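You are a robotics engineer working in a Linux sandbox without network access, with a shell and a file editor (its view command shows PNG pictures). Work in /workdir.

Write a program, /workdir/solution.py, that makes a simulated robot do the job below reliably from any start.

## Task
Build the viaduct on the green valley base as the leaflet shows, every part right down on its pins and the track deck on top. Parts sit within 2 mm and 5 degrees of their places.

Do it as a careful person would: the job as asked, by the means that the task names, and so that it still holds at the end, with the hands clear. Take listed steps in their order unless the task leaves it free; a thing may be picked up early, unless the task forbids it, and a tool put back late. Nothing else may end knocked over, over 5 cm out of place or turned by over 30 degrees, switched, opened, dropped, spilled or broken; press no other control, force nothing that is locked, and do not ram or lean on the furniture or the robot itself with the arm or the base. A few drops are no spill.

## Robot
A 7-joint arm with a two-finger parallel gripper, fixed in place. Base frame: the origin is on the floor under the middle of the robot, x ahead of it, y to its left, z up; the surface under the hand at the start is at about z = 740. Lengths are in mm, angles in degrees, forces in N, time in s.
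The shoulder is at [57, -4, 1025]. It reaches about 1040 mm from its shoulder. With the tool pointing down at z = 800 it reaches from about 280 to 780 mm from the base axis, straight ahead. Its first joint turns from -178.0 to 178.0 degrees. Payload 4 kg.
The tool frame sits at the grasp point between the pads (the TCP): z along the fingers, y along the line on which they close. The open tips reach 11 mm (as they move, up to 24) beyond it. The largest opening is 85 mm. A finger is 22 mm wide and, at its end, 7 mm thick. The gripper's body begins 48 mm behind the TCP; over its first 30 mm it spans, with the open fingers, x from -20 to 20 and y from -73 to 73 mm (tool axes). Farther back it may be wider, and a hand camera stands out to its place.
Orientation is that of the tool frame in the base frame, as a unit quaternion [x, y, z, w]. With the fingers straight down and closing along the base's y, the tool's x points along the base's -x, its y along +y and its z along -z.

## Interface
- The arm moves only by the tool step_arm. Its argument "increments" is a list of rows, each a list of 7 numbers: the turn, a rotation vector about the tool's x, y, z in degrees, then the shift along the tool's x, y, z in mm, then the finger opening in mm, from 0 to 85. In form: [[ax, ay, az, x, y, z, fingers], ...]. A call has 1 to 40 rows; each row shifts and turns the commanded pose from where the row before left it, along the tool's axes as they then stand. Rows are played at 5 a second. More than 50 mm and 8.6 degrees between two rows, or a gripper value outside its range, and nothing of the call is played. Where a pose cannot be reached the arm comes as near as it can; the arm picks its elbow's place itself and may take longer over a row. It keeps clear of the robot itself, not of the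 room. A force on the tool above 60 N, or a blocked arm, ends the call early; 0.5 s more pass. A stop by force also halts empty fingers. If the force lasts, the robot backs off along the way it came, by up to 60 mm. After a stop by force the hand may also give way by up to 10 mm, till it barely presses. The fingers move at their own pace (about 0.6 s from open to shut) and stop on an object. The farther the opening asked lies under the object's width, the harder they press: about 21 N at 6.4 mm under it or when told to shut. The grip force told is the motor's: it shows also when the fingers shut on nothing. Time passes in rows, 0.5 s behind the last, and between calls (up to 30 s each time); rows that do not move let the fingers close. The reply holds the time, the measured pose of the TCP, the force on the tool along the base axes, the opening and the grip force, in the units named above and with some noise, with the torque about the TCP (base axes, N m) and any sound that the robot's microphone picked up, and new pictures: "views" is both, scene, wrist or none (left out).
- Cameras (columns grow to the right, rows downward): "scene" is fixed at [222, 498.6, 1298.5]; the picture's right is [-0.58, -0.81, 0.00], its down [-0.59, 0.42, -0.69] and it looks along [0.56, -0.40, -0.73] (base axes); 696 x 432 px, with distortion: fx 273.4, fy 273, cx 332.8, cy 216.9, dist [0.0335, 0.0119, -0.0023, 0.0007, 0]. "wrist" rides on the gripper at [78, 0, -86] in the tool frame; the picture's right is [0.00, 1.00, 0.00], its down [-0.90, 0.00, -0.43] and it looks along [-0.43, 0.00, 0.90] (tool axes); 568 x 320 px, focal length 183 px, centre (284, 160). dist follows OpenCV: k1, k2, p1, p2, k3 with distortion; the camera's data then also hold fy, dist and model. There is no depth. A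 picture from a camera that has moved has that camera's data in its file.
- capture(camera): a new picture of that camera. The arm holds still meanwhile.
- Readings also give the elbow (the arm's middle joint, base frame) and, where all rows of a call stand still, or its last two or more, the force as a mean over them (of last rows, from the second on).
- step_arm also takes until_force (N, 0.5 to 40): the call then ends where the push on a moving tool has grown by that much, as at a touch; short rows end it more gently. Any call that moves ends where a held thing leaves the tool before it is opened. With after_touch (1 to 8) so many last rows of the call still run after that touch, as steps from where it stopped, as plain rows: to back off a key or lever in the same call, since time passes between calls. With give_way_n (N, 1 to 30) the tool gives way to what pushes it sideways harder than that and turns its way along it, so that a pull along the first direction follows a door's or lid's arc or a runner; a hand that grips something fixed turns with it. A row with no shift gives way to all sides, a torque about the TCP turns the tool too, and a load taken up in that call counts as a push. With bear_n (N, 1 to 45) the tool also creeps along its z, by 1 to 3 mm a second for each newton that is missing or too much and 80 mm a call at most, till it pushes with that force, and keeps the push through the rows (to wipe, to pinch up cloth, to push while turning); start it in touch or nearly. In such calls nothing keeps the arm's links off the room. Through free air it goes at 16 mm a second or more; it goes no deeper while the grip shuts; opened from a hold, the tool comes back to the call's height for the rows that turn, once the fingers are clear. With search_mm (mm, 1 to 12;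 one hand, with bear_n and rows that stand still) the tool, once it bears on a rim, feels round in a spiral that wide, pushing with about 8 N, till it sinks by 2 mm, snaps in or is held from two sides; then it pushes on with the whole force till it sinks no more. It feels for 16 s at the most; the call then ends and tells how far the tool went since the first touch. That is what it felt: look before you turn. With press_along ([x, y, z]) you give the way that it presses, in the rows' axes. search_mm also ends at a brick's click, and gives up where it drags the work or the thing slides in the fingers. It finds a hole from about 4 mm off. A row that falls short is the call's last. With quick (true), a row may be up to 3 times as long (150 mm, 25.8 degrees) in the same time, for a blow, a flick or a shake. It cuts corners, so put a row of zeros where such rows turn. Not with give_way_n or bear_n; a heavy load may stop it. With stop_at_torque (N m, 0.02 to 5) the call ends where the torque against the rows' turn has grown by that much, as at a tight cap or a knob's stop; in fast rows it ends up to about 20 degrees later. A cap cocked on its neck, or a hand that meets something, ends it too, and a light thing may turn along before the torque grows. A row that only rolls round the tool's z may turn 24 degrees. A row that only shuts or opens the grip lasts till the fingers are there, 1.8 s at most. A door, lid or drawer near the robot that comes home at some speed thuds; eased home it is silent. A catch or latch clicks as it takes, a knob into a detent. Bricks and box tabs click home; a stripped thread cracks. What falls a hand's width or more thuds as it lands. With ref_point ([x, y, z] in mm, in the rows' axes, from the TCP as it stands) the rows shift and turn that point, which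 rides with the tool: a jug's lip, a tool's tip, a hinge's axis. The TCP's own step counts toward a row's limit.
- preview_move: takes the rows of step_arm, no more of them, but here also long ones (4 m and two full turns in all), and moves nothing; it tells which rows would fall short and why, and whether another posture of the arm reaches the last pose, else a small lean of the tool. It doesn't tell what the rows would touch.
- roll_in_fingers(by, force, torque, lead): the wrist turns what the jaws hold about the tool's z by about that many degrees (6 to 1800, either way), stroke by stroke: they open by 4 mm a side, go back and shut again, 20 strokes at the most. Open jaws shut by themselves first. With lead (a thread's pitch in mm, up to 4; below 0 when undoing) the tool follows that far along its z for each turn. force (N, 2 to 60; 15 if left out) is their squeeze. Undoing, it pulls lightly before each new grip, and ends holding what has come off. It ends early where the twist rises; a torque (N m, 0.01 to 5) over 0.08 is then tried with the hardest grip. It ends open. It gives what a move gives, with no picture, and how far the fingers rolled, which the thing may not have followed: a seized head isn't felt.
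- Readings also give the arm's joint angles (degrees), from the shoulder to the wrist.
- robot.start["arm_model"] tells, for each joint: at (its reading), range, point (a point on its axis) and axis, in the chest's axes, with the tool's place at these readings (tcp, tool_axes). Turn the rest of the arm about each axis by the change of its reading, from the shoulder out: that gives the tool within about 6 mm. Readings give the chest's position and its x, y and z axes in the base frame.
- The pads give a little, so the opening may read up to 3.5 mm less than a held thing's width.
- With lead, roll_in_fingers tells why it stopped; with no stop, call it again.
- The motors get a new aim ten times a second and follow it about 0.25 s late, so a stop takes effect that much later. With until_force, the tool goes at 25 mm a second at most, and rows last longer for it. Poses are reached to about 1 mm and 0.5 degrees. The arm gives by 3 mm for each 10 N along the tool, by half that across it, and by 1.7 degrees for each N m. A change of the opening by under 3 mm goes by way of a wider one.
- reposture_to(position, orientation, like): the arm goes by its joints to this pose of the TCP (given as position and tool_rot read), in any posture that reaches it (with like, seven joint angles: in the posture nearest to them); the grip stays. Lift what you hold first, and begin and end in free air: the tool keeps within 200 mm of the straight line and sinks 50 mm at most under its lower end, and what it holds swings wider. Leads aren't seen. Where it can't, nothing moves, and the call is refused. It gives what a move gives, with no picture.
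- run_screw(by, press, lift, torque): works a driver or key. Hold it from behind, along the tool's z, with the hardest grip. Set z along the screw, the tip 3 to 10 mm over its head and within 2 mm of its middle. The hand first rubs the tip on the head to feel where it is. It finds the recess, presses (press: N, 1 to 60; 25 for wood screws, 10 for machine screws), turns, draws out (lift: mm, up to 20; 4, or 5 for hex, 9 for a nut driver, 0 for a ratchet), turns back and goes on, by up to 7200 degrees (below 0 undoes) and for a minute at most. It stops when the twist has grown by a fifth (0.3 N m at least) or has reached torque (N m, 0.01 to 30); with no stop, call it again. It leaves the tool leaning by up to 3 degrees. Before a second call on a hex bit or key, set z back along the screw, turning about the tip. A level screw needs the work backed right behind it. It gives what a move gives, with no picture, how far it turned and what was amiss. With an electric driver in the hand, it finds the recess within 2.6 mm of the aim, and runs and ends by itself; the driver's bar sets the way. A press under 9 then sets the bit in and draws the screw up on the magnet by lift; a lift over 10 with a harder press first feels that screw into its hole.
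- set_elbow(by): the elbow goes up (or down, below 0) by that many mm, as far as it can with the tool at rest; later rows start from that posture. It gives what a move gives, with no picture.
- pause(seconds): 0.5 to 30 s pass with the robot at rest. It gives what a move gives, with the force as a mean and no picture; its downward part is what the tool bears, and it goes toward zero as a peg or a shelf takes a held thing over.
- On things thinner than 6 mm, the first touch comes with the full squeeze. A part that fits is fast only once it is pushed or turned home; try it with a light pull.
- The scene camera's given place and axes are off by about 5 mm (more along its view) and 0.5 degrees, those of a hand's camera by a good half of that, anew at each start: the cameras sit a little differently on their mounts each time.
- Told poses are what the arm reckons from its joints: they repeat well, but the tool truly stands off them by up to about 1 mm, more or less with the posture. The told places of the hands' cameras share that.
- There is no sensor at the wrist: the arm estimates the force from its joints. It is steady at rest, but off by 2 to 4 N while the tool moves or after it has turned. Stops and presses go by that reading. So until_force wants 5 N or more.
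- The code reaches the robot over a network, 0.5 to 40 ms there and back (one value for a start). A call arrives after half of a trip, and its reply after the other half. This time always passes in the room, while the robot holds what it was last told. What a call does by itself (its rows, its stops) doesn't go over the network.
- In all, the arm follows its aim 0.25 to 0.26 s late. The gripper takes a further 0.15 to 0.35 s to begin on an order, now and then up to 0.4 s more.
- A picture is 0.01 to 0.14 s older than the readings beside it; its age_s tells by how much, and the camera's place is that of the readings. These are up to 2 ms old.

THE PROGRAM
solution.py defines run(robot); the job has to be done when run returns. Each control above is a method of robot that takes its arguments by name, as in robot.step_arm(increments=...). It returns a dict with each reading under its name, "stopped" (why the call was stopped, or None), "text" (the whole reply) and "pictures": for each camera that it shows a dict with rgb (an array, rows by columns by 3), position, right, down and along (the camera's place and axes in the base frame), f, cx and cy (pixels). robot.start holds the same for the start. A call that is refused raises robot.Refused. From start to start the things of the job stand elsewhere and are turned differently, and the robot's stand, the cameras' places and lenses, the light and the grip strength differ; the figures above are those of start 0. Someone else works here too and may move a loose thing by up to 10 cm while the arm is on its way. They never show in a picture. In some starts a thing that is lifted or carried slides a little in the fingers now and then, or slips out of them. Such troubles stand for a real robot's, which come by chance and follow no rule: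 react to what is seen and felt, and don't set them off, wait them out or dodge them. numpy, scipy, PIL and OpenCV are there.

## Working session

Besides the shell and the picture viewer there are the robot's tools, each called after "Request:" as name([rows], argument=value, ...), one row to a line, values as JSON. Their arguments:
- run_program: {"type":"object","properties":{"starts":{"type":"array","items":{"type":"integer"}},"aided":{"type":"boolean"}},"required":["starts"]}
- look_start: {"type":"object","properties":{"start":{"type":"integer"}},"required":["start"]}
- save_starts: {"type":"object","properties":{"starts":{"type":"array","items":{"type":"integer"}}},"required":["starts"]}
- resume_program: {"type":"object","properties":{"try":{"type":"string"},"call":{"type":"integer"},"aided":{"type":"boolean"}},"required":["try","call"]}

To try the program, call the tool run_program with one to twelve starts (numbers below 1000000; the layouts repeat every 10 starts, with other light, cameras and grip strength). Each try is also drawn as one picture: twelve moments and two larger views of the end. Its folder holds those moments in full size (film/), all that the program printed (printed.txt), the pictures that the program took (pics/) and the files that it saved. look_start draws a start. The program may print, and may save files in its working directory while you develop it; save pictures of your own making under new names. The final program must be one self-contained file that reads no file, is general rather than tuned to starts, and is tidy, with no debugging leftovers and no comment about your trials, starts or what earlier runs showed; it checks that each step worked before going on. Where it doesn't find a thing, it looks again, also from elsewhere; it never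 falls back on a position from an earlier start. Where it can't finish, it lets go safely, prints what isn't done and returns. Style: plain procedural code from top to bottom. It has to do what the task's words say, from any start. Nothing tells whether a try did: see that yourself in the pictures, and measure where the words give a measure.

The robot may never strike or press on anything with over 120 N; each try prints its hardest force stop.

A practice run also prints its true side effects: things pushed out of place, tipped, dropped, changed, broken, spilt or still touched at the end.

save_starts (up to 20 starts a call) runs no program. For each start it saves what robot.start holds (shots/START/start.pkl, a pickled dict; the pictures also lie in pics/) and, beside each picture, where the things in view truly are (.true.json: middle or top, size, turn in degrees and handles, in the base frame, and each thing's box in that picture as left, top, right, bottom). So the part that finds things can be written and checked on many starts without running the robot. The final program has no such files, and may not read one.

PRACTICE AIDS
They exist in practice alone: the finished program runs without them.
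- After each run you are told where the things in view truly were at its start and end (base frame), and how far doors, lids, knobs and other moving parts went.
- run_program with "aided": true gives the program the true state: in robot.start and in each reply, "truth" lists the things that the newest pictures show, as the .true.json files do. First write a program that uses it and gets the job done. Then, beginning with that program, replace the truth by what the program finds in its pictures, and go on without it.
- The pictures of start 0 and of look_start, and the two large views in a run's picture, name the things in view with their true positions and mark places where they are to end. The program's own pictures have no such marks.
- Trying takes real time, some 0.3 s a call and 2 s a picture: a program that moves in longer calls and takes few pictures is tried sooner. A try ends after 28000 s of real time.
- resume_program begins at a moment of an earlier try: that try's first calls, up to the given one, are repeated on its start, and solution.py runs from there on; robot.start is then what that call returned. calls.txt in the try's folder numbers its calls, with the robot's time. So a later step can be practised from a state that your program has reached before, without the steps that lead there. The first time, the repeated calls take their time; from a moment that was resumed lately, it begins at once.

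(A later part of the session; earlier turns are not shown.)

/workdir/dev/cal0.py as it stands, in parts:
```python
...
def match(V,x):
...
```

```bash
cd /workdir && cat src/s8_plan.py
```

```text
# ---------------------------------------------------------------- planning grips

WIDEST_GRIP = 76.0
LEAST_ROOM = 1.0


def grip_on(points, across, tilt, offset, depth):
    """The pads round a cloud of points: the tool's pose, the width and the smaller contact area.

    They close along 'across', stand 'offset' from the middle and reach 'depth' below the top.
    """
    ahead = unit(np.cross(UP, across))
    tool = np.eye(4)
    tool[:3, :3] = np.stack([ahead, across, np.cross(ahead, across)], 1)
    tool = tool @ pose(turn=(0, tilt, 0))
    along = points @ ahead - offset - ((points @ ahead).min() + (points @ ahead).max()) / 2
    near = points[np.abs(along) < 11]
    lowest = max(near[:, 2].max() - depth, near[:, 2].min() + 2)
    centre = near.mean(0) - along[np.abs(along) < 11].mean() * ahead
    centre[2] = (lowest + near[:, 2].max()) / 2
    corner = 11 * abs(tool[2, 0]) + (np.ptp(near @ across) / 2 + 10) * abs(across[2])
    tool[:3, 3] = centre + tool[:3, 2] * (lowest + corner - centre[2]) / tool[2, 2]
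    x, y, z = moved(inverse(tool), points).T
    y = y[(np.abs(x) < 11) & (z < 0)]
    if len(y) < 4 or np.ptp(y) > WIDEST_GRIP:
        return None, 0.0, 0.0
    area = 2.0 * min((y < y.min() + 0.3).sum(), (y > y.max() - 0.3).sum())
    return tool @ pose((0, (y.min() + y.max()) / 2, -tip_reach(np.ptp(y)))), np.ptp(y), area


def list_grips(points, directions, tilts, extra_cost=0.0):
    """Grips on a cloud of points: each with its cost, the tool's pose, width and contact area."""
    grips = []
    height = np.ptp(points[:, 2])
    for across in directions:
        spare = min(np.ptp(points @ unit(np.cross(UP, across))) / 2 - 9, 45)
        offsets = around(spare, 12) if spare > 5 else [0]
        depths = (24, 17, 10) if height > 20 else (height - 2, 0.6 * height)
        for tilt, offset, depth in itertools.product(tilts, offsets, depths):
            tool, width, area = grip_on(points, across, tilt, offset, depth)
            cost = (extra_cost + ((tilt - 5) / 35) ** 2 + (offset / 16) ** 2 + 4 * abs(across[2])
                    + 2 * (1 - depth / depths[0]) + 120 / (area + 30))
            if width:
                grips.append({"cost": cost, "tool": tool, "width": width, "area": area})
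    return grips


def square_grips(thing, axes, tilts):
    """Grips with the pads flat on the part's faces."""
    points = moved(thing["pose"], skin_points(bulk_of(thing["kind"]), 2))
    directions = [side * thing["pose"][:3, axis] for axis in axes for side in (-1, 1)
                  if abs(thing["pose"][2, axis]) < 0.75]
    return list_grips(points, directions, tilts)


def rough_grips(thing):
    """Grips that only serve to get a part out of a tight spot: askew, or on a side wall."""
    bodies = bodies_at(bulk_of(thing["kind"]), thing["pose"])
    is_channel = thing["kind"] in ("girder", "deck")
    yaws = heading(thing["pose"][:3, 0]) + np.arange(90, 450, 180 if is_channel else 15)
    directions = [(flat_pose(0, 0, 0, yaw) @ pose(turn=(0, roll, 0)))[:3, 0]
                  for yaw in yaws for roll in (around(30, 10) if is_channel else around(15, 15))]
    return [grip for group in ([bodies[1:2], bodies[2:3]] if is_channel else [bodies])
            for grip in list_grips(skin_points(group, 2), directions, around(30, 15), 3.0)]


def stand_at(job, things, tool, width, gaps, most_lean):
    """How the hand can stand at a grip: the cost, the pose brought into reach and the opening."""
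    pivot = moved(tool, (0, 0, 16))
    lifted, lean = leaned_into_reach(raised(tool, 6), pivot + 6 * UP)
    tool = raised(lifted, -6)
    found = lean <= most_lean and best_posture(job, hover(tool, 70)) and best_posture(job, tool)
    options = []
    for gap in gaps if found else ():
        room = hand_room(job, things, tool, width + 2 * gap)
        if room >= LEAST_ROOM:
            cost = found[1] + 0.6 * lean + (max(8 - room, 0) / 4) ** 2 + (gaps[0] - gap) / 4
            options.append((cost, tool, min(width + 2 * gap, 85)))
        if not -4 < room < 8:
            break
    return min(options, key=lambda option: option[0], default=None)


def best_plan(job, thing, grips, goals, limit=np.inf):
    """The cheapest way, below a limit, to take a thing to one of the goals, or None."""
    things = obstacles(job, thing)
    best = None
    for grip in sorted(grips, key=lambda grip: grip["cost"]):
        if grip["cost"] >= limit - 0.3:
            break
        pick = stand_at(job, things, grip["tool"], grip["width"], (6, 3.5, 2), 3)
        for extra, goal in goals if pick else ():
            tool = goal @ inverse(thing["pose"]) @ grip["tool"]
            cost = grip["cost"] + pick[0] + extra + (angle_between(tool[:3, 2], -UP) / 45) ** 2
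            place = (cost < limit and tool[2, 2] < -0.5
                     and stand_at(job, things, tool, grip["width"], (5, 3), 6))
            if place and cost + place[0] < limit:
                limit = cost + place[0]
                best = {"cost": limit, "thing": thing, "width": grip["width"], "goal": goal,
                        "in hand": inverse(grip["tool"]) @ thing["pose"],
                        "pick": pick[1], "opening": pick[2], "place": place[1], "release": place[2]}
    return best


def steps_left(job):
    done = [thing["step"] for thing in job["built"]]
    return [step for step in LEAFLET if step not in done]


def seat_of(job, step):
    _, x, z, yaw = step
    return job["base"]["pose"] @ flat_pose(x, 0, z, yaw)


def plan_fitting(job, step, candidates):
    """The best way to take one of these parts straight to its seat, or None."""
    kind = step[0]
    goals = [(0, seat_of(job, step) @ flat_pose(0, 0, 0, yaw))
             for yaw in ((0,) if kind == "abutment" else (0, 180))]
    best = None
    for thing in candidates:
        if turns_to_upright(kind, thing["pose"]) == 0:
            grips = [grip for grip in square_grips(thing, SHAPES[kind]["grip_axes"], around(40, 10))
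                     if grip["area"] > 50]
            best = best_plan(job, thing, grips, goals, best["cost"] if best else np.inf) or best
    return best


def turns_to_upright(kind, frame):
    """How many quarter turns in the fingers it takes to stand a part up."""
    if frame[2, 2] > 0.995:
        return 0
    level_axis = np.abs(frame[2, :2]).argmin()
    can_turn = frame[2, 2] > -0.3 and SHAPES[kind]["size"][level_axis] < WIDEST_GRIP
    return 1 if can_turn or frame[2, 2] > 0.7 else 2


def free_spots(job, thing):
    """A few places in the middle of the work area that have the most room round them."""
    things = obstacles(job, thing)
    places = table_grid(job, around(220, 20), np.arange(-380, -130, 20)).reshape(-1, 3)
    room = (things["planes"] @ np.c_[places + 5 * UP, np.ones(len(places))].T).max(1).min(0)
    worth = (np.minimum(np.minimum(room, wall_distance(job, places) - 70), 110)
             - 0.2 * np.abs(length(places[:, :2]) - 530))
    spots = []
    for _ in range(3):
        spots.append(places[worth.argmax()])
        worth[length(places - spots[-1]) < 90] = -np.inf
    return spots


def parking_goals(job, thing, frames):
    """Poses at the free spots, each with a cost, for a part that lies as in one of the frames."""
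    shape, things = SHAPES[thing["kind"]], obstacles(job, thing)
    due = next(step for step in steps_left(job) if step[0] == thing["kind"])
    goals = []
    for (rank, spot), frame in itertools.product(enumerate(free_spots(job, thing)), frames):
        low = [*moved(frame, shape["middle"])[:2], moved(frame, shape["corners"])[:, 2].min()]
        straight = heading(seat_of(job, due)[:3, 0]) - heading(frame[:3, 0])
        for turn in range(-150, 181, 30):
            goal = flat_pose(*spot, straight + turn) @ pose(-np.array(low)) @ frame
            skin = moved(goal, shape["skin"])
            if min(clearance(things, skin), wall_distance(job, skin).min()) > 12:
                goals.append((0.4 * rank + abs(turn) / 120, goal))
    return sorted(goals, key=lambda goal: goal[0])


def plan_parking(job, thing):
    """A way to take a part to a free spot, if it can be, nearer to upright; or None."""
    kind = thing["kind"]
    turns = turns_to_upright(kind, thing["pose"])
    grips = square_grips(thing, (0, 1, 2), np.arange(-45, 56, 10))
    better = [rest for rest in SHAPES[kind]["rests"] if turns_to_upright(kind, rest) < turns]
    return (best_plan(job, thing, grips, parking_goals(job, thing, better)) if better else None) or \
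        best_plan(job, thing, grips + rough_grips(thing), parking_goals(job, thing, [thing["pose"]]))


def plans_to_put_down(job):
    """A few ways to set the held part down as it lay before: at free spots, then at its old one."""
    thing, plans = job["held"], []
    things = obstacles(job, thing)
    for extra, goal in parking_goals(job, thing, [thing["pose"]]) + [(3, thing["pose"])]:
        place = stand_at(job, things, goal @ inverse(job["in hand"]), job["opening"], (5, 3, 2), 6)
        if place:
            plans.append({"cost": extra + place[0], "place": place[1], "release": place[2]})
    return sorted(plans, key=lambda plan: plan["cost"])[::5]


def plan_step(job, step):
    """The next move toward a step, and whether it ends on the seat; else it frees the part."""
    candidates = [thing for thing in job["loose"] if thing["kind"] == step[0]]
    plan = plan_fitting(job, step, candidates)
    if plan:
        return plan, True
    neighbours = [other for thing in candidates
                  for other in sorted(job["loose"], key=lambda other: gap_between(thing, other))
                  if other["kind"] != step[0] and gap_between(thing, other) < 80]
    for thing in candidates + neighbours:
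        plan = plan_parking(job, thing)
        if plan:
            break
    return plan, False


def gap_between(thing, other):
    skin = moved(inverse(other["pose"]) @ thing["pose"], SHAPES[thing["kind"]]["skin"])
    return min(depth_outside(body, skin).min() for body in bulk_of(other["kind"]))
```

```bash
cd /workdir && cat src/s5_fit.py src/s6_survey.py src/s7_find.py
```

```text
# ---------------------------------------------------------------- fitting shapes to pictures

PROFILE_STEP = 0.5
RESTRAINT = 0.6


def middle_of(thing):
    return moved(thing["pose"], SHAPES[thing["kind"]]["middle"])


def bulk_of(kind):
    return [body for body in SHAPES[kind]["bodies"] if not body["is_pin"]]


def blockers(things):
    """The face planes of the things' bodies, packed for is_hidden()."""
    return np.array([np.resize(body["planes"], (8, 4)) @ inverse(thing["pose"])
                     for thing in things for body in bulk_of(thing["kind"])]).reshape(-1, 8, 4)


def is_hidden(planes, points, eye):
    """For each point, whether one of the bodies lies between it and the eye."""
    at_point = np.einsum("bpk,nk->nbp", planes[..., :3], points) + planes[..., 3] + 0.2
    change = at_point - (planes[..., :3] @ eye + planes[..., 3] + 0.2)
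    crossing = at_point / np.where(change == 0, 1e-9, change)
    enters = np.where(change >= 0, crossing, 0).max(2, initial=0)
    leaves = np.where(change < 0, crossing, 1).min(2, initial=1)
    return (enters < leaves).any(1)


def in_sight(view, planes, points):
    shown = look_up(view["clear"], project(view, points), False)
    shown[shown] = ~is_hidden(planes, points[shown], view["camera"][:3, 3])
    return shown


def seen_edges(view, things, planes):
    """The middles and ends of those edge pieces of the things that a view shows."""
    middles, ends = [], []
    for thing in things:
        edges = SHAPES[thing["kind"]]["edges"]
        to_eye = moved(inverse(thing["pose"]), view["camera"][:3, 3]) - edges[:, :3]
        one, other = ((to_eye * edges[:, k:k + 3]).sum(1) > 0 for k in (6, 9))
        edges = edges[np.where(edges[:, 12] > 0, one ^ other, one | other)]
        middles.append(moved(thing["pose"], edges[:, :3]))
        ends.append(moved(thing["pose"], edges[:, :3] + edges[:, 3:6]))
    middles, ends = np.concatenate(middles), np.concatenate(ends)
    shown = in_sight(view, planes, middles)
    return middles[shown], ends[shown]


def edge_profiles(view, pixels, along, across, steps):
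    """Across each piece, step by step: how strong an edge lies there, and exactly where."""
    offsets = PROFILE_STEP * np.arange(-steps - 5, steps + 6)
    line = pixels[:, None] + across[:, None] * offsets[:, None]
    colour = np.mean([cv2.remap(view["rgb"], np.float32(line + share * along[:, None]), None,
                                cv2.INTER_CUBIC, borderMode=cv2.BORDER_REPLICATE)
                      for share in around(0.8, 0.3)], axis=0)
    level = ndimage.gaussian_filter1d(colour, 6, axis=1) + 6
    change = ndimage.gaussian_filter1d(colour, 1.4, axis=1, order=1) / PROFILE_STEP
    in_light = (change * unit(level)).sum(-1)
    size = np.sqrt(9 * (change ** 2).sum(-1) - 8.5 * in_light ** 2)
    before, after = np.roll(size, 1, 1), np.roll(size, -1, 1)
    is_peak = (size >= before) & (size > after) & look_up(view["clear"], line, False)
    where = offsets + PROFILE_STEP * (after - before) / np.maximum(4 * size - 2 * (before + after), 1e-6)
    strength = is_peak * size ** 2 / (size ** 2 + (0.05 * length(level)) ** 2)
    return strength[:, 5:-5], np.where(is_peak, where, offsets)[:, 5:-5]


def measure_edges(things, planes, views, moves, steps):
    """For all seen edge pieces: weight, shift in pixels for each move, and the edges near by."""
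    pivot = middle_of(things[0])
    rows = []
    for view in views:
        middles, ends = seen_edges(view, things, planes)
        if len(middles):
            pixels = project(view, middles)
            along = project(view, ends) - pixels
            across = unit(along[:, ::-1] * (-1, 1))
            speeds = moves[:, None, :3] + np.cross(np.radians(moves[:, None, 3:]), middles - pivot)
            shifts = ((project(view, middles + speeds / 100) - pixels) * across).sum(-1).T * 100
            rows.append((np.minimum(length(along), 5) / 3, shifts,
                         *edge_profiles(view, pixels, along, across, steps)))
    return [np.concatenate(column) for column in zip(*rows)]


def best_on_grid(weights, shifts, strength):
    """The amounts of the moves, each within -1 and 1, that lay the most pieces on edges."""
    spans = np.minimum(np.abs(shifts).max(0), 15) + 0.01
    spacing = max(0.8, (np.prod(2 * spans + 1) / 4000) ** (1 / len(spans)))
    amounts = lattice(*[around(1, spacing / span) for span in spans])
    near = ndimage.gaussian_filter1d(ndimage.maximum_filter1d(strength, 3, axis=1),
                                     1.2 * spacing, axis=1) * weights[:, None]
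    places = PROFILE_STEP * (np.arange(near.shape[1]) - near.shape[1] // 2)
    scores = sum(np.interp(amounts @ shift, places, row, 0, 0) for shift, row in zip(shifts, near))
    return amounts[(scores * (1 - 0.03 * length(amounts))).argmax()]


def best_near_by(weights, shifts, strength, where, reach, so_far):
    """The further amounts of the moves that lay the pieces best on the nearest edges."""
    nearest = (np.arange(len(where)), (strength * np.exp(-(where / reach) ** 2)).argmax(1))
    amounts = np.zeros(shifts.shape[1])
    for tolerance in reach * np.array([1, 0.6, 0.4, 0.3, 0.3]):
        misses = (shifts @ amounts - where[nearest]) / tolerance
        pull = shifts.T * weights * strength[nearest] / (1 + misses ** 2)
        amounts = np.linalg.solve(pull @ shifts + RESTRAINT * np.eye(len(amounts)),
                                  pull @ where[nearest] - RESTRAINT * so_far)
    return amounts


def fit_edges(things, others, views, moves):
    """Moves the things as one until their edges lie on those in the views.

    Each move is a shift and a turn about the first thing's middle, as large as is to be searched.
    Gives the change of pose, the share of the edges that the pictures bear out, and their amount.
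    """
    change, moves, so_far = np.eye(4), np.array(moves, float), 0.0
    for steps, reach in ((30, None), (6, 1.8), (4, 1.2), (4, 1.0)):
        placed = [dict(thing, pose=change @ thing["pose"]) for thing in things]
        measured = measure_edges(placed, blockers(placed + others), views, moves, steps)
        if not measured or len(measured[0]) < 6:
            return np.eye(4), 0.0, 0.0
        weights, shifts, strength, where = measured
        amounts = best_near_by(*measured, reach, so_far) if reach else best_on_grid(*measured[:3])
        so_far, move = so_far + amounts, amounts @ moves
        change = pose(move[:3]) @ turned_about(change, middle_of(placed[0]), move[3:])
    borne_out = (strength * np.exp(-(where - (shifts @ amounts)[:, None]) ** 2)).max(1)
    return change, np.average(borne_out, weights=weights), weights.sum()


def level_moves(shift, turn):
    return np.diag([shift, shift, 0, 0, 0, turn])[[0, 1, 5]]


def colour_share(thing, others, views, unseen=0.0):
    """How much of what the views show of a thing has its colour."""
    shape = SHAPES[thing["kind"]]
    skin = moved(thing["pose"], shape["skin"])
    inner = moved(thing["pose"], shape["middle"]
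                  + np.clip(shape["skin"] - shape["middle"], 3 - shape["size"] / 2, shape["size"] / 2 - 3))
    planes = blockers([thing] + others)
    values = np.concatenate([look_up(view["colours"][shape["colour"]],
                                     project(view, inner[in_sight(view, planes, skin)]))
                             for view in views
                             if length(view["camera"][:3, 3] - middle_of(thing)) < 450] + [[]])
    return values.mean() if len(values) > 0.2 * len(skin) else unseen


# ---------------------------------------------------------------- the base and the room

LEAFLET_LEAN = 22.0
# Where to look, in the base's axes, with the turn and the tilt of the hand.
SURVEY_STOPS = ((130, -360, -50, 5), (220, -150, -40, 20), (230, 60, -20, 20), (90, -70, 0, 20),
                (0, 70, 0, 22), (-130, -70, 0, 20), (-240, 70, 10, 22), (-370, -60, 20, 20),
                (-350, -300, 70, 10), (-100, -400, 20, -5))


def base_likeness(views, z, guesses):
    """For each guess (x, y, yaw), how well grass and river lie where the base would have them."""
    top = lattice(around(200, 25), (-32, 0, 32), [0])
    rim = np.concatenate([lattice(around(200, 50), (-64, 64), [0]),
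                          lattice((-232, 232), (-32, 0, 32), [0])])
    spots = np.concatenate([top, rim])
    turn = np.exp(1j * np.radians(guesses[:, 2:]))
    flat = turn * (spots[:, 0] + 1j * spots[:, 1]) + guesses[:, :1] + 1j * guesses[:, 1:2]
    heights = np.broadcast_to(z + np.interp(spots[:, 0], VALLEY_X, VALLEY_Z), flat.shape)
    points = np.stack([flat.real, flat.imag, heights], -1)
    on_top = np.arange(len(spots)) < len(top)
    river = on_top & (np.abs(spots[:, 0]) < RIVER_HALF_WIDTH)
    total = np.zeros(len(guesses))
    for view in views:
        pixels = project(view, points)
        green, blue = (look_up(view["colours"][name] * view["clear"], pixels)
                       for name in ("green", "blue"))
        total += np.where(on_top, np.where(river, 2 * blue - green, green), -green - blue).sum(1)
    return total / len(top)


def spot_base(job, views):
    """Roughly places the base, by its colours. Its y axis points away from the robot."""
    guesses = lattice(np.arange(450, 900, 20), around(80, 2), around(40, 8))
    bearing = np.radians(guesses[:, 1])
    guesses = np.stack([guesses[:, 0] * np.cos(bearing), guesses[:, 0] * np.sin(bearing),
                        guesses[:, 1] + guesses[:, 2] - 90], 1)
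    for span in (24, 6, 0):
        scores = base_likeness(views, job["table"], guesses)
        best = guesses[scores >= scores.max() - 1e-6]
        best = best[len(best) // 2]
        guesses = best + span * lattice(*[around(1, 0.2)] * 3) * (1, 1, 0.3)
    if scores.max() < 0.45:
        return False
    job["front"] = flat_pose(best[0], best[1], job["table"], best[2])
    job["middle"] = moved(job["front"], (0, -240, 0))[:2]
    return True


def leaning_wall(slope, offset, left, right):
    front = np.array([slope, -1, np.tan(np.radians(LEAFLET_LEAN)), offset])
    return [front / length(front[:3]), [-1, 0, 0, left], [1, 0, 0, -right]]


def leaflet_walls(xs, ys, hidden):
    """A leaning wall for each long straight line behind which the table is hidden."""
    deep = ndimage.binary_opening(ndimage.binary_closing(hidden, np.ones((3, 5))), np.ones((1, 25)))
    foot = np.where(deep.any(1), ys[deep.argmax(1)], np.inf)
    lines = lattice(around(0.25, 0.01), np.arange(-100, 300, 2)) @ [xs, np.ones_like(xs)]
    walls = []
    for _ in range(3):
        line = lines[(np.abs(lines - foot) < 5).sum(1).argmax()]
        runs = ndimage.label(foot < line + 40)[0]
        votes = np.bincount(runs[np.abs(line - foot) < 5], minlength=1)
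        if votes.max() > 40:
            run = runs == votes.argmax()
            on_line = run & (np.abs(line - foot) < 5)
            walls.append(leaning_wall(*np.polyfit(xs[on_line], foot[on_line] - 2, 1),
                                      xs[run].min() - 10, xs[run].max() + 10))
            foot[run] = np.inf
    return walls


def find_walls(job, views):
    """Takes the table's ends for walls, and what hides it behind the base for leaning leaflets."""
    xs, ys = np.arange(-640, 641, 2.0), np.arange(-440, 301, 2.0)
    grid = table_grid(job, xs, ys)
    bare, seen = np.zeros((2, *grid.shape[:2]))
    for view in views:
        weight = from_above(view, view["clear"], grid) / length(grid - view["camera"][:3, 3]) ** 4
        bare += weight * (1 - from_above(view, view["colours"]["thing"], grid))
        seen += weight
    behind = ys > VALLEY_HALF_WIDTH + 10
    walls = leaflet_walls(xs, ys[behind], (bare < 0.25 * seen)[:, behind]) if job["base"] else []
    walls = walls or [leaning_wall(0, VALLEY_HALF_WIDTH, -2000, 2000)]
    job["dbg2"] = bare / (seen + 1e-30)  # DBG
    known = (seen[:, ~behind] > 0).sum(1)
    is_table = (bare > 0.5 * seen)[:, ~behind].sum(1) > np.maximum(0.35 * known, 10)
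    for side in (-1, 1):
        end = (side * xs)[is_table].max(initial=0.0)
        if ((side * xs > end) & (known > 60)).sum() > 20:
            walls.append([[-side, 0, 0, end + 1]])
    job["walls"] = [{"planes": np.array(planes) @ inverse(job["front"])} for planes in walls]


def seek_base(job):
    """Looks for the base in the first pictures and then, if need be, from above on all sides."""
    views = [make_view(job, job["reply"], camera) for camera in job["reply"]["pictures"]]
    for bearing in (0, -25, 25, None):
        if spot_base(job, views):
            find_walls(job, views)
            return True
        if bearing is not None:
            place = moved(flat_pose(0, 0, job["table"], bearing), (550, 0, 260))
            if travel(job, tool_pose(place, bearing, 25)):
                views += [snap(job), snap(job, "scene")]
    return False


def survey(job):
    """Pictures of the work area from all round, each time from other places."""
    away = heading(job["front"][:3, 1])
    first = np.sign(job["reply"]["joint angles"][6])
    aside = moved(flat_pose(0, 0, 0, 140 * job["surveys"]), (45 * bool(job["surveys"]), 0, 0))
    job["surveys"] += 1
    views = []
    for turn in (135, 45, -45, -135):
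        place = aside + (*job["middle"], job["table"] + 170)
        if travel(job, tool_pose(place, away + first * turn, 0)):
            views.append(snap(job))
    if views and not job["base"]:
        job["wood"] = np.median([view["wood"] for view in views], axis=0)
        for view in views:
            sort_colours(job, view, job["wood"])
        spot_base(job, views)
        find_walls(job, views)
    for x, y, turn, tilt in SURVEY_STOPS:
        views += look_at(job, aside + moved(job["front"], (x, y, 0)), away + turn, tilt, 270)
    return views


# ---------------------------------------------------------------- finding the parts

CELL = 3.0
LEAST_TRUST = 0.45


def missing_kinds(job):
    kinds = [kind for kind, *_ in LEAFLET]
    for thing in job["built"] + job["loose"]:
        kinds.remove(thing["kind"])
    return kinds


def place_base(job, views):
    """Fits the base to the views, whichever way round it stands."""
    fits = []
    for yaw in (0, 180):
        base = {"kind": "base", "pose": job["front"] @ flat_pose(0, 0, 0, yaw)}
        base["pose"][2, 3] = job["table"]
        for moves in (level_moves(20, 3), level_moves(3, 0.5)):
            change, share, _ = fit_edges([base], [], views, moves)
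            base["pose"] = change @ base["pose"]
        fits.append((share, yaw, base))
    share, yaw, base = max(fits)
    if share > 0.4:
        job.update(base=base, front=base["pose"] @ flat_pose(0, 0, 0, yaw))
        find_walls(job, views)
    return share > 0.4


def ground_height(job, points):
    """The height of the table or the base under each point."""
    x, y, _ = np.moveaxis(moved(inverse(job["base"]["pose"]), points), -1, 0)
    return job["table"] + np.interp(x, VALLEY_X, VALLEY_Z, 0, 0) * (np.abs(y) < VALLEY_HALF_WIDTH)


def unexplained(job, view):
    """The pixels that show neither the hand nor a known part."""
    bodies = [body for thing in job["built"] + job["loose"]
              for body in bodies_at(bulk_of(thing["kind"]), thing["pose"])]
    return view["clear"] & ~outline_mask(view, bodies, np.eye(4), 2)


def patches(job, views, colour):
    """Groups of points just above the ground where all views show something unknown."""
    grid = table_grid(job, np.arange(-520, 520, CELL), np.arange(-540, 120, CELL))
    grid[..., 2] = ground_height(job, grid) + 7
    points = grid.reshape(-1, 3)
    base = blockers([job["base"]])
    filled, empty = np.zeros((2, len(points)))
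    looks = []
    for view in views:
        pixels = project(view, points)
        weight = look_up(unexplained(job, view), pixels) * ramp(
            length(points - view["camera"][:3, 3]), 700, 350)
        likeness = look_up(view["colours"][colour], pixels)
        filled += weight * likeness
        looks.append(weight * (1 - likeness))
    likely = (filled > 1.5) & (wall_distance(job, points) > 8)
    for view, look in zip(views, looks):
        empty[likely] += look[likely] * ~is_hidden(base, points[likely], view["camera"][:3, 3])
    solid_cells = (likely & (empty < 0.22 * filled)).reshape(grid.shape[:2])
    labels, count = ndimage.label(ndimage.binary_opening(solid_cells, np.ones((3, 3))))
    return [grid[labels == label] for label in range(1, count + 1)]


def outline_scores(views, evidence, kind, frame, shifts):
    """For each shift of a pose, how much evidence the part's outline covers."""
    scores = np.zeros(len(shifts))
    middle = moved(frame, SHAPES[kind]["middle"])
    for view, image in zip(views, evidence):
        mask = outline_mask(view, bulk_of(kind), frame).astype(np.uint8)
        u, v, width, height = cv2.boundingRect(mask)
        if width:
            sums = cv2.matchTemplate(image[v:v + height + 60, u:u + width + 60],
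                                     np.float32(mask[v:v + height, u:u + width]), cv2.TM_CCORR)
            scores += look_up(sums, project(view, middle + shifts) - project(view, middle) + 30)
    return scores


def lying_guesses(job, kind, patch, rests):
    """Poses of a part that rests on a patch: a fan of turns for each way up and each way round."""
    shape, centre = SHAPES[kind], patch.mean(0)
    step = min(15, np.degrees(12 / shape["size"].max()))
    place = flat_pose(*centre[:2], ground_height(job, centre), long_axis(patch))
    return [[place @ flat_pose(0, 0, 0, yaw - long_axis(moved(rest, shape["corners"]))) @ rest
             for yaw in way + around(min(15, 4 * step), step)]
            for rest in rests
            for way in range(0, 180 if abs(rest[2, 2]) > 0.99 and kind != "abutment" else 360, 45)]


def long_axis(points):
    return heading(np.linalg.eigh(np.cov(points[:, :2].T))[1][:, 1])


def fit_patch(job, views, patch, kind, any_way_up):
    """The part of this kind that explains a patch best, with its merit and the trust in it."""
    shape, others = SHAPES[kind], known_things(job)
    evidence = [np.pad((2 * view["colours"][shape["colour"]] - 1) * view["telling"], 30)
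                for view in views]
    shifts = lattice(around(20, 2), around(20, 2), [0])
    fans = lying_guesses(job, kind, patch, shape["rests"] if any_way_up else shape["rests"][:1])
    scores = np.array([[outline_scores(views, evidence, kind, frame, shifts) for frame in fan]
                       for fan in fans])
    fits = []
    for fan, table in zip(fans, scores):
        if table.max() >= scores.max() - 0.4 * abs(scores.max()):
            turn, shift = np.unravel_index(table.argmax(), table.shape)
            thing = {"kind": kind, "pose": pose(shifts[shift]) @ fan[turn]}
            for reach in (9, 3):
                moves = level_moves(reach, np.degrees(2 * reach / shape["size"].max()))
                change, share, amount = fit_edges([thing], others, views, moves)
                thing["pose"] = change @ thing["pose"]
            covered = outline_scores(views, evidence, kind, thing["pose"], np.zeros((1, 3)))
            thing["merit"] = covered[0] + 30 * amount * (share - 0.4)
            thing["trust"] = share * colour_share(thing, others, views)
            fits.append(thing)
    return max(fits, key=lambda thing: thing["merit"])


def name_patch(job, views, patch, any_way_up):
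    """The missing parts that a patch may show, the likeliest first."""
    centre, planes = patch.mean(0), blockers([job["base"]])
    views = sorted((view for view in views if in_sight(view, planes, patch[::7]).mean() > 0.5),
                   key=lambda view: length(view["camera"][:3, 3] - centre))[:6]
    span = 2 * length(patch - centre).max()
    fits = []
    for kind in sorted(set(missing_kinds(job))) if views else ():
        shape = SHAPES[kind]
        likeness = np.mean([look_up(view["colours"][shape["colour"]], project(view, patch))
                            for view in views])
        if likeness > 0.3 and 0.3 < span / length(shape["size"]) < 2.6:
            fits.append(fit_patch(job, views, patch, kind, any_way_up))
    return sorted(fits, key=lambda thing: -thing["merit"])


def overlaps_known(job, thing):
    skin = moved(thing["pose"], SHAPES[thing["kind"]]["skin"])
    return any(depth_outside(body, skin).min() < -2.5 or length(middle_of(other) - middle_of(thing)) < 10
               for other in job["built"] + job["loose"]
               for body in bodies_at(bulk_of(other["kind"]), other["pose"]))


def find_parts(job, views, any_way_up):
    """Adds the missing parts that the views show to the loose ones."""
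    while missing_kinds(job):
        for view in views:
            pixels = np.stack(np.indices(view["clear"].shape)[::-1], -1)
            ground = on_level(view, pixels.reshape(-1, 2), job["table"])
            before_wall = (wall_distance(job, ground) < 4).reshape(view["clear"].shape)
            view["telling"] = np.float32(unexplained(job, view) * np.where(before_wall, 0.2, 1))
        named = [name_patch(job, views, patch, any_way_up) for patch in patches(job, views, "part")]
        count = len(job["loose"])
        for thing in sorted((fits[0] for fits in named if fits), key=lambda thing: -thing["trust"]):
            if (thing["trust"] > LEAST_TRUST and thing["kind"] in missing_kinds(job)
                    and not overlaps_known(job, thing)):
                job["loose"].append(thing)
        job.setdefault("dbg", []).append(named)  # DBG
        if len(job["loose"]) == count:
            break


def map_clutter(job, views):
    """Covers whatever else lies on the table with low blocks that the hand keeps out of."""
    tile = 12.0
    job["clutter"] = []
    known = obstacles(job)
    cells = np.concatenate([np.zeros((0, 3)), *patches(job, views, "not table")])
    tiles = np.unique(np.floor(moved(inverse(job["front"]), cells)[:, :2] / tile), axis=0) * tile
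    strips = []
    for x, y in tiles:
        centre = moved(job["front"], [(x + tile / 2, y + tile / 2, 7)])
        if clearance(known, centre) > 20 and wall_distance(job, centre)[0] > 30:
            if strips and strips[-1][0] == x and strips[-1][2] >= y - tile:
                strips[-1][2] = y + tile
            else:
                strips.append([x, y, y + tile])
    job["clutter"] = bodies_at([block((x, x + tile), ys, (0, 30)) for x, *ys in strips], job["front"])
```

```bash
cd /workdir && cat dev/wrap.py build.sh dev/ed.py dev/off.py dev/ds.py dev/t19.py; cat dev/pr.sh dev/seg.sh; ls; ls dev; ls tries 2>/dev/null | tail -12
```

```text
# ======== development wrapper
import pickle as _pk, time as _time, traceback as _tb
_run = run
_LOG = []
_JOBS = {}
def _keep(job): _JOBS[len(_LOG) - 1] = _pk.dumps({k: v for k, v in job.items() if k not in ('robot', 'reply', 'hand points', 'dbg', 'dbg2')})
def _restore(robot, text):
    import base64, zlib
    job = _pk.loads(zlib.decompress(base64.b64decode(text))); job.update({'robot': robot, 'hand points': {}}); take_in(job, robot.start); return job
_KNOWN = {'stopped','text','t','position','tool_rot','contact_force','torque','gripper_width','grip_force','joint angles','elbow','chest position','chest axes','truth','pictures','mean force',"joints allow a turn about the tool's z of"}
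class _Rec:
    def __init__(s, r): s.r = r; s.start = r.start; s.Refused = r.Refused; _LOG.append(('start', {}, r.start))
    def __getattr__(s, n):
        def f(**k):
            try: o = getattr(s.r, n)(**k)
            except s.r.Refused as e:
                _LOG.append((n, k, str(e))); print('#', len(_LOG) - 1, 'REFUSED', n, str(e)[:300]); raise
            _LOG.append((n, k, o))
            x = {a: b for a, b in o.items() if a not in _KNOWN and 'as much as was asked' not in (o.get('stopped') or '')}
            if x or (o.get('stopped') and 'as much as was asked' not in o['stopped']): print('#', len(_LOG) - 1, n, o.get('t'), o.get('stopped'), x)
            if n == 'reposture_to' and np.abs(np.array(o['joint angles']) - k['like']).max() > 15: print('#', len(_LOG) - 1, 'POSTURE', np.round(k['like']), o['joint angles'])
            return o
        return f
def run(robot):
    np.set_printoptions(precision=2, suppress=True, linewidth=200)
    t0 = _time.time(); c0 = _time.process_time()
    try: _run(_Rec(robot))
    except Exception: print(_tb.format_exc())
    _pk.dump(_LOG, open('log.pkl', 'wb')); _pk.dump(_JOBS, open('jobs.pkl', 'wb'))
    print('real', round(_time.time() - t0), 'cpu', round(_time.process_time() - c0), 'pics', sum(1 for l in _LOG if isinstance(l[2], dict) and l[2].get('pictures')))
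    print(' ' * 3000)
cd /workdir; cat src/s*.py > dev/sol.py
if [ "$1" = final ]; then grep -v '# DBG' dev/sol.py > solution.py; else cat dev/sol.py dev/wrap.py $1 > solution.py; fi
python3 -m py_compile solution.py
def sub(f,a,b,c=1):
    f='/workdir/src/'+[x for x in __import__('os').listdir('/workdir/src') if x.startswith(f)][0]
    s=open(f).read(); assert s.count(a)>=1,(f,a); assert c!=1 or s.count(a)==1,('many',f,a); open(f,'w').write(s.replace(a,b))
def fn(f,name,new):
    f='/workdir/src/'+[x for x in __import__('os').listdir('/workdir/src') if x.startswith(f)][0]
    s=open(f).read(); i=s.index(f'\ndef {name}(')+1; j=s.find('\n\n\n',i); j=len(s) if j<0 else j+3
    open(f,'w').write(s[:i]+(new.strip('\n')+('\n\n\n' if j<len(s) or s.endswith('\n\n\n') else '\n') if new.strip() else '')+s[j:])
import pickle,types,os,json,glob,sys,time
from sol import *
import sol
from mont import mont
np.set_printoptions(precision=2,suppress=True,linewidth=190)
def truth(s):
    T={}
    for c in ('scene','wrist'):
        for k in (s%10,s%10+10):
            j=json.load(open(f'/workdir/shots/{k}/pics/000_{c}.true.json'))
            for t in (j if isinstance(j,list) else j.get('things',j)):
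                T[(t['name'],)+tuple(np.round(t['centre'])[:2])]=t
    return list(T.values())
def load(s,run=None):
    run=run or sorted(glob.glob(f'/workdir/runs/*_start{s}'))[-1].split('/')[-1][:3]
    log=pickle.load(open(f'/workdir/runs/{run}_start{s}/log.pkl','rb'))
    job=new_job(types.SimpleNamespace(start=log[0][2]))
    f=f'/workdir/tmp/cal_{run}_{s}.pkl'
    v0=[make_view(job,job['reply'],c) for c in job['reply']['pictures']]
    if os.path.exists(f): job.update(pickle.load(open(f,'rb')))
    views=[]
    for n,k,r in log[1:]:
        if isinstance(r,dict) and 'wrist' in (r.get('pictures') or {}):
            views.append(make_view(job,take_in(job,r),'wrist'))
            if len(views)==4 and job['wood'] is None:
                job["wood"] = np.median([view["wood"] for view in views], axis=0)
                for view in views: sort_colours(job, view, job["wood"])
                spot_base(job,views);find_walls(job,views)
            if len(views)==(12 if run=='007' else 14): break
    if not os.path.exists(f):
        calibrate(job,views)
        pickle.dump({k:job[k] for k in ('table','mount','calibrated','wood','walls','front','middle')},open(f,'wb'))
    return job,views,v0
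def bgr(v): return np.ascontiguousarray(v['rgb'][...,::-1].clip(0,255).astype(np.uint8))
if __name__=='__main__':
    print(truth(0)[:3])
    for s in [0,1,2,3,4,5,6,7,8,19]:
        job,views,v0=load(s);print(s,len(truth(s)),job['table'],job['wood'])
        if s in(0,):
            mont([bgr(v) for v in views],3,'../tmp/a.png',.8)
def draw(v,things,sc=2,others=[],col=(0,255,255)):
    im=cv2.resize(bgr(v),None,fx=sc,fy=sc,interpolation=cv2.INTER_CUBIC)
    m,e=seen_edges(v,things,blockers(things+others))
    for a,b in zip(project(v,m+(e-m)*.5),project(v,m-(e-m)*.5)):
        cv2.line(im,tuple((((a+.5)*sc-.5)*16).astype(int).tolist()),tuple((((b+.5)*sc-.5)*16).astype(int).tolist()),col,1,cv2.LINE_AA,4)
    return im
KIND={'stone abutment':'abutment','pier footing':'footing','short stone pier':'short pier','medium stone pier':'medium pier','tall stone pier':'tall pier','pier cap':'cap','girder span':'girder','track deck':'deck'}
def true_things(s,z=740):
    out=[]
    for t in truth(s):
        if t['name'] in KIND and not any(length(o['pose'][:2,3]-t['centre'][:2])<3 for o in out): out.append(dict(kind=KIND[t['name']],pose=flat_pose(*t['centre'][:2],z,t['yaw'])))
    return out
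def pp(T): return np.r_[T[:3,3],heading(T[:3,0])]
def crop(im,v,p,sc=1,r=45):
    c=(project(v,np.array(p,float))*sc).round().astype(int).clip(-999,9999);return cv2.getRectSubPix(im,(2*r*sc,2*r*sc),(float(c[0]),float(c[1])))
def gray(x): return np.repeat((x*255).astype(np.uint8)[...,None],3,2)

def emb(job):
    import base64,zlib
    return base64.b64encode(zlib.compress(job if isinstance(job,bytes) else pickle.dumps({k: v for k, v in job.items() if k not in ('robot', 'reply', 'hand points', 'dbg', 'dbg2')}))).decode()
def getlog(r): return pickle.load(open(f'/workdir/runs/{r}/log.pkl','rb'))
def getview(job,log,i,c='wrist'): return make_view(job,take_in(job,log[i][2]),c)
# dataset of direct picks: job, plan, indices
from off import *
import re
def episodes(run):
    f=f'../tmp/ep_{run}.pkl'
    if os.path.exists(f): return pickle.load(open(f,'rb'))
    log=getlog(run); jobs=pickle.load(open(f'../runs/{run}/jobs.pkl','rb')); out=[]; e=None
    for l in open(f'../runs/{run}/printed.txt'):
        m=re.match(r'\[(\d+)\] +(\S+) (.*)',l)
        if not m: continue
        i,w,rest=int(m[1]),m[2],m[3]
        if w=='STEP':
            e=None
            if ' True ' in rest:
                job=pickle.loads(jobs[i]); job['hand points']={}; step=steps_left(job)[0]
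                plan=plan_fitting(job,step,[t for t in job['loose'] if t['kind']==step[0]]); job['hand points']={}
                e=dict(run=run,i=i,job=job,plan=plan,step=step,hand=[],low=[]); out.append(e)
        elif e is None: continue
        elif w=='look': e['look']=i
        elif w=='grip': e['grip']=i
        elif w in('hand','SLID') and i!=e.get('grip'): e['hand'].append(i)
        elif w=='lowered': e['low'].append(i)
        elif w=='seated?' and 'after' not in e: e['after']=i; e['trust']=float(rest.split()[-1])
    out=[e for e in out if e['hand']]
    for e in out: e['rep']={i:log[i][2] for i in [e['look'],e['grip'],e['hand'][0],e['hand'][-1],*e['low']]+([e['after']] if 'after' in e else [])}
    pickle.dump(out,open(f,'wb')); return out
def V(e,i): return make_view(e['job'],take_in(e['job'],e['rep'][i]),'wrist')
def TL(e,i): take_in(e['job'],e['rep'][i]); return e['job']['tool']
if __name__=='__main__':
    for r in sys.argv[1:]: print(r,len(episodes(r)))
def prep(e):
    job,plan=e['job'],e['plan']; t=plan['thing']; oth=all_but(known_things(job),t)
    c,sh,_=fit_edges([t],oth,[V(e,e['look'])],level_moves(4,np.degrees(5/SHAPES[t['kind']]['size'].max())))
    g=V(e,e['grip']); return t,squared(inverse(g['tool'])@c@t['pose'],plan['in hand']),g,V(e,e['hand'][0])
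from off import *
D=pickle.load(open('../tmp/D.pkl','rb'))
REAL={(20,273),(23,58),(23,358),(27,226),(27,261),(27,387),(28,330)}
def edge_map(view,sig,sat,cw):
    level=np.log(cv2.GaussianBlur(view['rgb'],(0,0),sig)+6)
    level=level+cw*(level-level.mean(-1,keepdims=True))
    dv,du=np.gradient(level,axis=(0,1))
    t=((du+1j*dv)**2).sum(-1)
    t=t/(np.abs(t)+sat**2+ndimage.gaussian_filter(np.abs(t),1.5))
    return t
SK={k:skin_points(SHAPES[k]['bodies'],1.2) for k in SHAPES if k!='base'}
def samp(im,px): return ndimage.map_coordinates(im,px.T[::-1],order=1)
def test(kind,ih,g,h,*par):
    part=dict(kind=kind,pose=g['tool']@ih); P=moved(part['pose'],SK[kind])
    ok=in_sight(g,blockers([part]),P)&(length(P-g['camera'][:3,3])<200)
    a=samp(edge_map(g,*par),project(g,P[ok])); a-=a.mean(); a/=np.linalg.norm(a); H=edge_map(h,*par); Q=moved(h['tool']@ih,SK[kind][ok])
    zs=np.arange(-3,10,.25); sc=[]
    for z in zs:
        b=samp(H,project(h,Q-z*UP)); b-=b.mean(); sc.append((a.conj()@b).real/np.linalg.norm(b))
    return sc[12],zs[np.argmax(sc)],max(sc)
for par in [(.8,.04,2),(.8,.08,2),(1.1,.04,2),(.8,.04,0)]:
    R=np.array([test(*d[2:6],*par) for d in D]); real=np.array([d[:2] in REAL for d in D])
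    print(par,'n0',np.percentile(R[~real,0],[0,5,50]),'z sd',R[~real,1].std().round(2),'worst',[(D[i][0],D[i][1],D[i][2],R[i].round(2).tolist()) for i in np.argsort(-np.abs(R[:,1])*~real)[:4]])
    print('   ',[(D[i][2],R[i].round(2).tolist(),round(float(D[i][6]),1)) for i in np.flatnonzero(real)])
cat /workdir/runs/$1/printed.txt | grep -v '^ *$' | sed 's/np.float64//g; s/array//g; s/  */ /g; s/\[ /[/g; s/ \]/]/g; s/\b0\././g'
bash /workdir/dev/pr.sh $1 | awk -v a=$2 -v b=$3 '{n=$1; if(n=="#") n=$2; gsub(/[\[\]]/,"",n); if (n+0>=a && n+0<=b) print}' | cut -c1-${4:-130}
__pycache__
build.sh
dev
pics
runs
shots
solution.py
src
start0
tmp
cal0.py
calls.py
col0.py
ds.py
ed.py
explib.py
fit0.py
fitb.py
geo.py
hand0.py
m0.py
mont.py
off.py
pics.py
pr.sh
seg.sh
sol.py
t1.py
t10.py
t11.py
t12.py
t13.py
t14.py
t15.py
t16.py
t17.py
t18.py
t19.py
t2.py
t20.py
t21.py
t22.py
t23.py
t3.py
t4.py
t5.py
t6.py
t7.py
t8.py
t9.py
wrap.py
x1.py
x2.py
```

```bash
cd /workdir && ls runs | tail -12; ls runs/012_start23; bash dev/seg.sh 012_start23 0 200 150 | head -90
```

```text
010_start0
011_start0
012_start20
012_start21
012_start22
012_start23
012_start24
012_start25
012_start26
012_start27
012_start28
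012_start29
calls.txt
film
film.png
jobs.pkl
log.pkl
pics
printed.txt
solution.py
[32] stock [] 739.8 [73.84 .62 -86.08] [574.94 -514.37 739.8 -. -. -134.96] .58
[32] STEP ('abutment', -190) True ('abutment', ([569., -174.]), (1.0))
[35] look [-.7 -.09 .31] .64
[39] grip 29.1 29.4 [.77 .18 -1.24]
[39] hand [-.41 .45 .3] .69 [-.85 .48 -.07] .69
[45] hand [.14 -.06 -.11] .77 [-.51 .61 .22] .79
[45] work [.35 .42 -1.08 .05] .73 213.56
[46] lowered (0, 0) 1.08 [-.7 -.2 .01 .26 .17 -.33] [.7, -2.0, .3]
[51] work [.32 .13 -1.36 -.08] .74 210.83
[51] seated? [-.17 .27 . . . -.52] .0 .71
[51] STEP ('abutment', 190) True ('abutment', ([506., -377.]), (1.0))
[54] look [-.04 .11 .29] .72
[58] grip 29.1 29.4 [-.38 -1.01 -1.34]
[58] hand [.48 -.5 .65] .63 [2.98 -1.28 -4.67] .66
[64] SLID [.89 1.32 -.53] .48 [-1.71 6.29 .55] .7
[64] work [.07 .26 .56 -.04] .73 216.52
[65] lowered (0, 0) -1.54 [.6 .36 -.97 .28 -.04 .15] [-1.7, -.6, 2.6]
[69] work [.23 .29 .43 -.08] .76 222.28
[69] seated? [.23 .06 . . . .03] .0 .72
[69] STEP ('footing', -90) True ('footing', ([654., -295.]), (2.8))
[72] look [-.05 -.2 -.68] .86
[76] grip 26.1 26.0 [.14 -.22 -.17]
[76] hand [.24 .38 .18] .76 [.44 1.14 -1.78] .76
[82] hand [-.01 . .19] .77 [.42 -.64 -.24] .78
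[82] work [.01 .03 -.34 .] .69 355.83
[83] lowered (0, 0) .44 [.29 .53 .12 .26 .11 .23] [-1.5, .5, 7.2]
[87] work [.03 .05 -.47 .01] .68 356.95
[87] seated? [.24 -.41 . . . -.22] .0 .7
[87] STEP ('footing', 0) True ('footing', ([732., -293.]), (2.5))
[92] look [-.03 -.25 .04] .88
[96] grip 26.1 26.0 [.68 -.67 -.44]
[96] hand [.42 .38 -.2] .84 [.26 .35 -.3] .7
[102] hand [-.07 .04 -.31] .87 [.12 -.34 .31] .87
[102] work [.12 .13 .01 -.01] .77 274.54
[103] lowered (0, 0) -.0 [.5 .39 -.02 -.05 -.09 -.21] [-2.0, 1.9, 4.9]
[107] work [.16 .4 .07 .01] .78 378.36
[107] seated? [.24 .07 . . . -.07] .0 .88
[107] STEP ('footing', 90) False ('footing', ([603., -385.]), (3.3))
[110] look [.23 -.27 .63] .84
[114] grip 56.1 56.0 [-.04 -.48 .25]
[119] parked 1.14
[133] searched 5 [] [('footing', ([505.21, -387.49, 746.8]), ([., ., 1.]), (.81))]
[133] STEP ('footing', 90) True ('footing', ([505., -387.]), (3.3))
[136] look [.28 -.23 -.35] .85
[140] grip 26.1 26.0 [.01 -.33 -.09]
[140] hand [.26 .08 .27] .77 [-.14 1.29 -1.33] .76
[146] hand [-.08 .1 .09] .81 [-.2 -.14 .88] .81
[146] work [.23 .11 .19 -.04] .73 447.3
[147] lowered (0, 0) .11 [.37 .39 .31 .17 -.09 .31] [-1.2, -.7, 6.4]
[151] work [.05 .23 .09 -.02] .73 443.64
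[151] seated? [.24 -.3 . . . .09] .0 .76
[151] STEP ('short pier', -90) True ('short pier', ([244., -437.]), (.3))
[154] look [-.04 -.5 .43] .73
[158] grip 18.0 18.0 [.44 -.39 -.6]
[158] hand [-.17 -.27 .07] .64 [-2.42 3.98 -3.78] .7
[164] hand [-.1 .14 -.08] .69 [-1.03 1.29 -.23] .75
[164] work [-.05 .24 -.16 -.01] .72 449.69
[165] lowered (0, 0) .26 [.09 -.08 .11 -.17 .04 -.16] [-.6, 1.1, 5.6]
[169] work [.09 -.02 -.4 -.05] .72 439.71
[169] seated? [-.11 .6 . . . -.84] .0 .6
[169] STEP ('tall pier', 0) True ('tall pier', ([363., -275.]), (.5))
[172] look [-.02 -.09 .02] .75
[176] grip 18.0 18.0 [.48 .9 -.49]
[176] hand [-.46 -.04 .76] .68 [-.83 1.15 -.25] .67
# 180 reposture_to 362.8 the held thing left the tool; the commanded pose is now the measured one {'heard': 'thud'}
# 180 POSTURE [-45. 59. . 38. -. 73. .] [-43.1, 34.1, 2.5, 85.6, -4.3, 51.0, 13.3]
[181] SLIPPED [466.5 -385.7 913.5]
[192] searched 5 [] [('tall pier', ([390.39, -303.53, 770.8]), ([., ., 1.]), (.68))]
[192] STEP ('tall pier', 0) True ('tall pier', ([390., -304.]), (.3))
[195] look [-.52 .06 -1.2] .75
[199] grip 18.0 18.0 [.09 .53 .15]
[199] hand [-.37 -.15 -.16] .69 [-1.4 2.06 -.16] .71
The viaduct is built.
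real 1119 cpu 101 pics 123
```

View /workdir/start0/pics/000_scene.png

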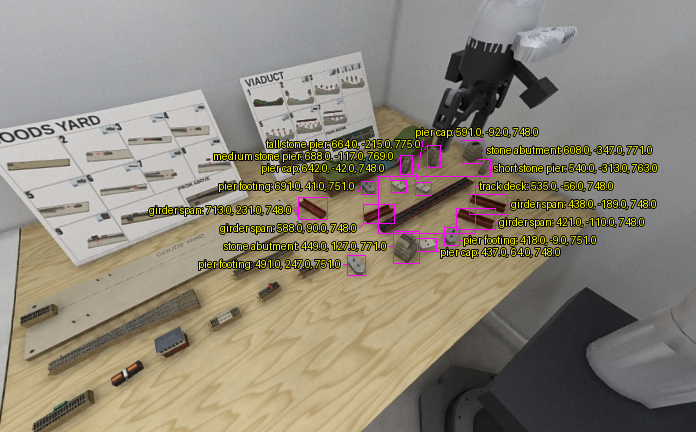

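```bash
cd /workdir && cat > dev/st.py <<'E'
import re,sys,glob,numpy as np,collections
run=sys.argv[1]
S=collections.defaultdict(lambda:collections.defaultdict(list))
for f in sorted(glob.glob(f'/workdir/runs/{run}_*/printed.txt')):
    kind=None;g=None
    for l in open(f):
        m=re.match(r'\[(\d+)\] +(\S+) (.*)',l)
        if not m: continue
        w,r=m[2],m[3]
        if w=='STEP': kind=r.split("'")[1].split()[-1]; first=True
        elif w=='grip': g=m[1]
        elif w=='look': S['look'][kind].append(float(r.split()[-1]))
        elif w=='hand' and m[1]!=g: S['hand'][kind].append(float(r.split(']')[1].split()[0]))
        elif w=='lowered' and first:
            S['left'][kind].append(float(re.split(r'[\])]',r,1)[1].split()[0])); first=False
        elif w=='seated?': S['seat'][kind].append(float(r.split()[-1]))
        elif w=='slide': S['corr'][kind].append(float(r.split()[1])); S['slide'][kind].append(float(r.split()[0])); S['other'][kind].append(float(r.split()[2])-float(r.split()[1]))
for k in S:
    for kind,v in S[k].items():
        v=np.sort(v); print(k,kind,len(v),v[:3].round(2),np.median(v).round(2),v[-6:].round(2) if k in('left','slide','other') else '')
E
python3 dev/st.py 012; grep -h -A1 "left the tool" runs/012_*/printed.txt | cut -c1-100; cat dev/t9.py
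```

```text
look abutment 26 [0.58 0.6  0.64] 0.74 
look footing 36 [0.78 0.79 0.81] 0.87 
look pier 38 [0.59 0.7  0.71] 0.78 
look cap 44 [0.51 0.55 0.57] 0.83 
look girder 30 [0.6  0.73 0.76] 0.85 
look deck 8 [0.66 0.7  0.7 ] 0.78 
hand abutment 26 [0.58 0.66 0.66] 0.8 
hand footing 44 [0.66 0.68 0.68] 0.8 
hand pier 26 [0.59 0.61 0.69] 0.8 
hand cap 30 [0.61 0.64 0.66] 0.78 
hand girder 41 [0.55 0.59 0.6 ] 0.65 
hand deck 10 [0.68 0.69 0.69] 0.72 
left abutment 21 [-1.82 -1.54 -1.26] -0.27 [0.68 0.68 0.72 0.93 1.08 4.18]
left footing 30 [-1.6  -1.38 -0.79] 0.09 [0.44 0.45 1.83 4.31 5.08 5.17]
left pier 27 [-1.68 -1.45 -1.4 ] -0.24 [0.26 0.26 0.27 0.39 0.48 0.48]
left cap 28 [-5.37 -4.96 -3.08] -0.36 [ 0.43  0.55  0.61  1.94  3.73 12.29]
left girder 29 [-1.87 -1.57 -1.36] -0.21 [0.62 0.68 1.14 1.56 1.61 3.97]
left deck 7 [-1.15 -0.44 -0.11] 0.98 [-0.44 -0.11  0.98  2.1   3.63  3.81]
seat abutment 20 [0.65 0.69 0.7 ] 0.78 
seat footing 30 [0.65 0.69 0.7 ] 0.82 
seat pier 27 [0.52 0.55 0.58] 0.64 
seat cap 32 [0.05 0.06 0.11] 0.86 
seat girder 28 [0.72 0.73 0.73] 0.8 
seat deck 7 [0.62 0.69 0.75] 0.8 
# 41 step_arm 120.0 stopped in row 3: the held thing left the tool; the commanded pose is now the me
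[42] SLIPPED [447.5 127.5 854.6]
--
# 180 reposture_to 362.8 the held thing left the tool; the commanded pose is now the measured one {'
# 180 POSTURE [-45.  59.   0.  38.  -0.  73.   0.] [-43.1, 34.1, 2.5, 85.6, -4.3, 51.0, 13.3]
--
# 446 step_arm 863.6 stopped in row 1: the held thing left the tool; the commanded pose is now the m
[456] searched 5 [] [('deck', array([ 404.89, -353.6 ,  748.3 ]), array([0., 0., 1.]), np.float64(0.
--
# 78 step_arm 200.4 stopped in row 1: the held thing left the tool; the commanded pose is now the me
[88] searched 5 [] [('footing', array([470.67,  57.07, 746.94]), array([0., 0., 1.]), np.float64(0.8
--
# 117 reposture_to 283.1 the held thing left the tool; the commanded pose is now the measured one {'
[118] SLIPPED [767.7  45.6 874.8]
from off import *
def desc(job,T): 
    L=inverse(job['front'])@T;return f"side{heading(np.cross(UP,L[:3,1]))-90:5.0f} tilt{np.degrees(np.arcsin(T[2,0])):4.0f} roll{np.degrees(np.arcsin(T[2,1])):4.1f}"
def sim(job,verbose=5):
    out=[]
    for step in LEAFLET:
        for k in range(4):
            t0=time.time();plan,direct=plan_step(job,step)
            if not plan: print('  NO PLAN',step,[pp(inverse(job['front'])@t['pose']).round() for t in job['loose'] if t['kind']==step[0]]);return out+['FAIL']
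            t=plan['thing'];th=obstacles(job,t)
            if plan['cost']>verbose or not direct: print('  ',t['kind'],step[1],direct,pp(inverse(job['front'])@t['pose']).round(),'cost',round(plan['cost'],1),'w',round(plan['width']),round(plan['opening']),desc(job,plan['pick']),'|',desc(job,plan['place']),'room',round(hand_room(job,th,plan['pick'],plan['opening']),1),round(hand_room(job,th,plan['place'],plan['release']),1),moved(inverse(t['pose'])@plan['pick'],(0,0,20)).round(),round(time.time()-t0,1))
            t['pose']=plan['goal'];out.append(round(float(plan['cost']),1))
            if direct: job['loose']=[x for x in job['loose'] if x is not t];job['built'].append(t);break
        else: return out+['LOOP']
    return out
if __name__=='__main__':
  for s in map(int,sys.argv[1:]):
    job=pickle.load(open(f'../tmp/job{s}.pkl','rb'));t0=time.time();print(s);print('  ',sim(job),round(time.time()-t0))/workdir/dev/st.py:15: DeprecationWarning: 'maxsplit' is passed as positional argument
  S['left'][kind].append(float(re.split(r'[\])]',r,1)[1].split()[0])); first=False
```

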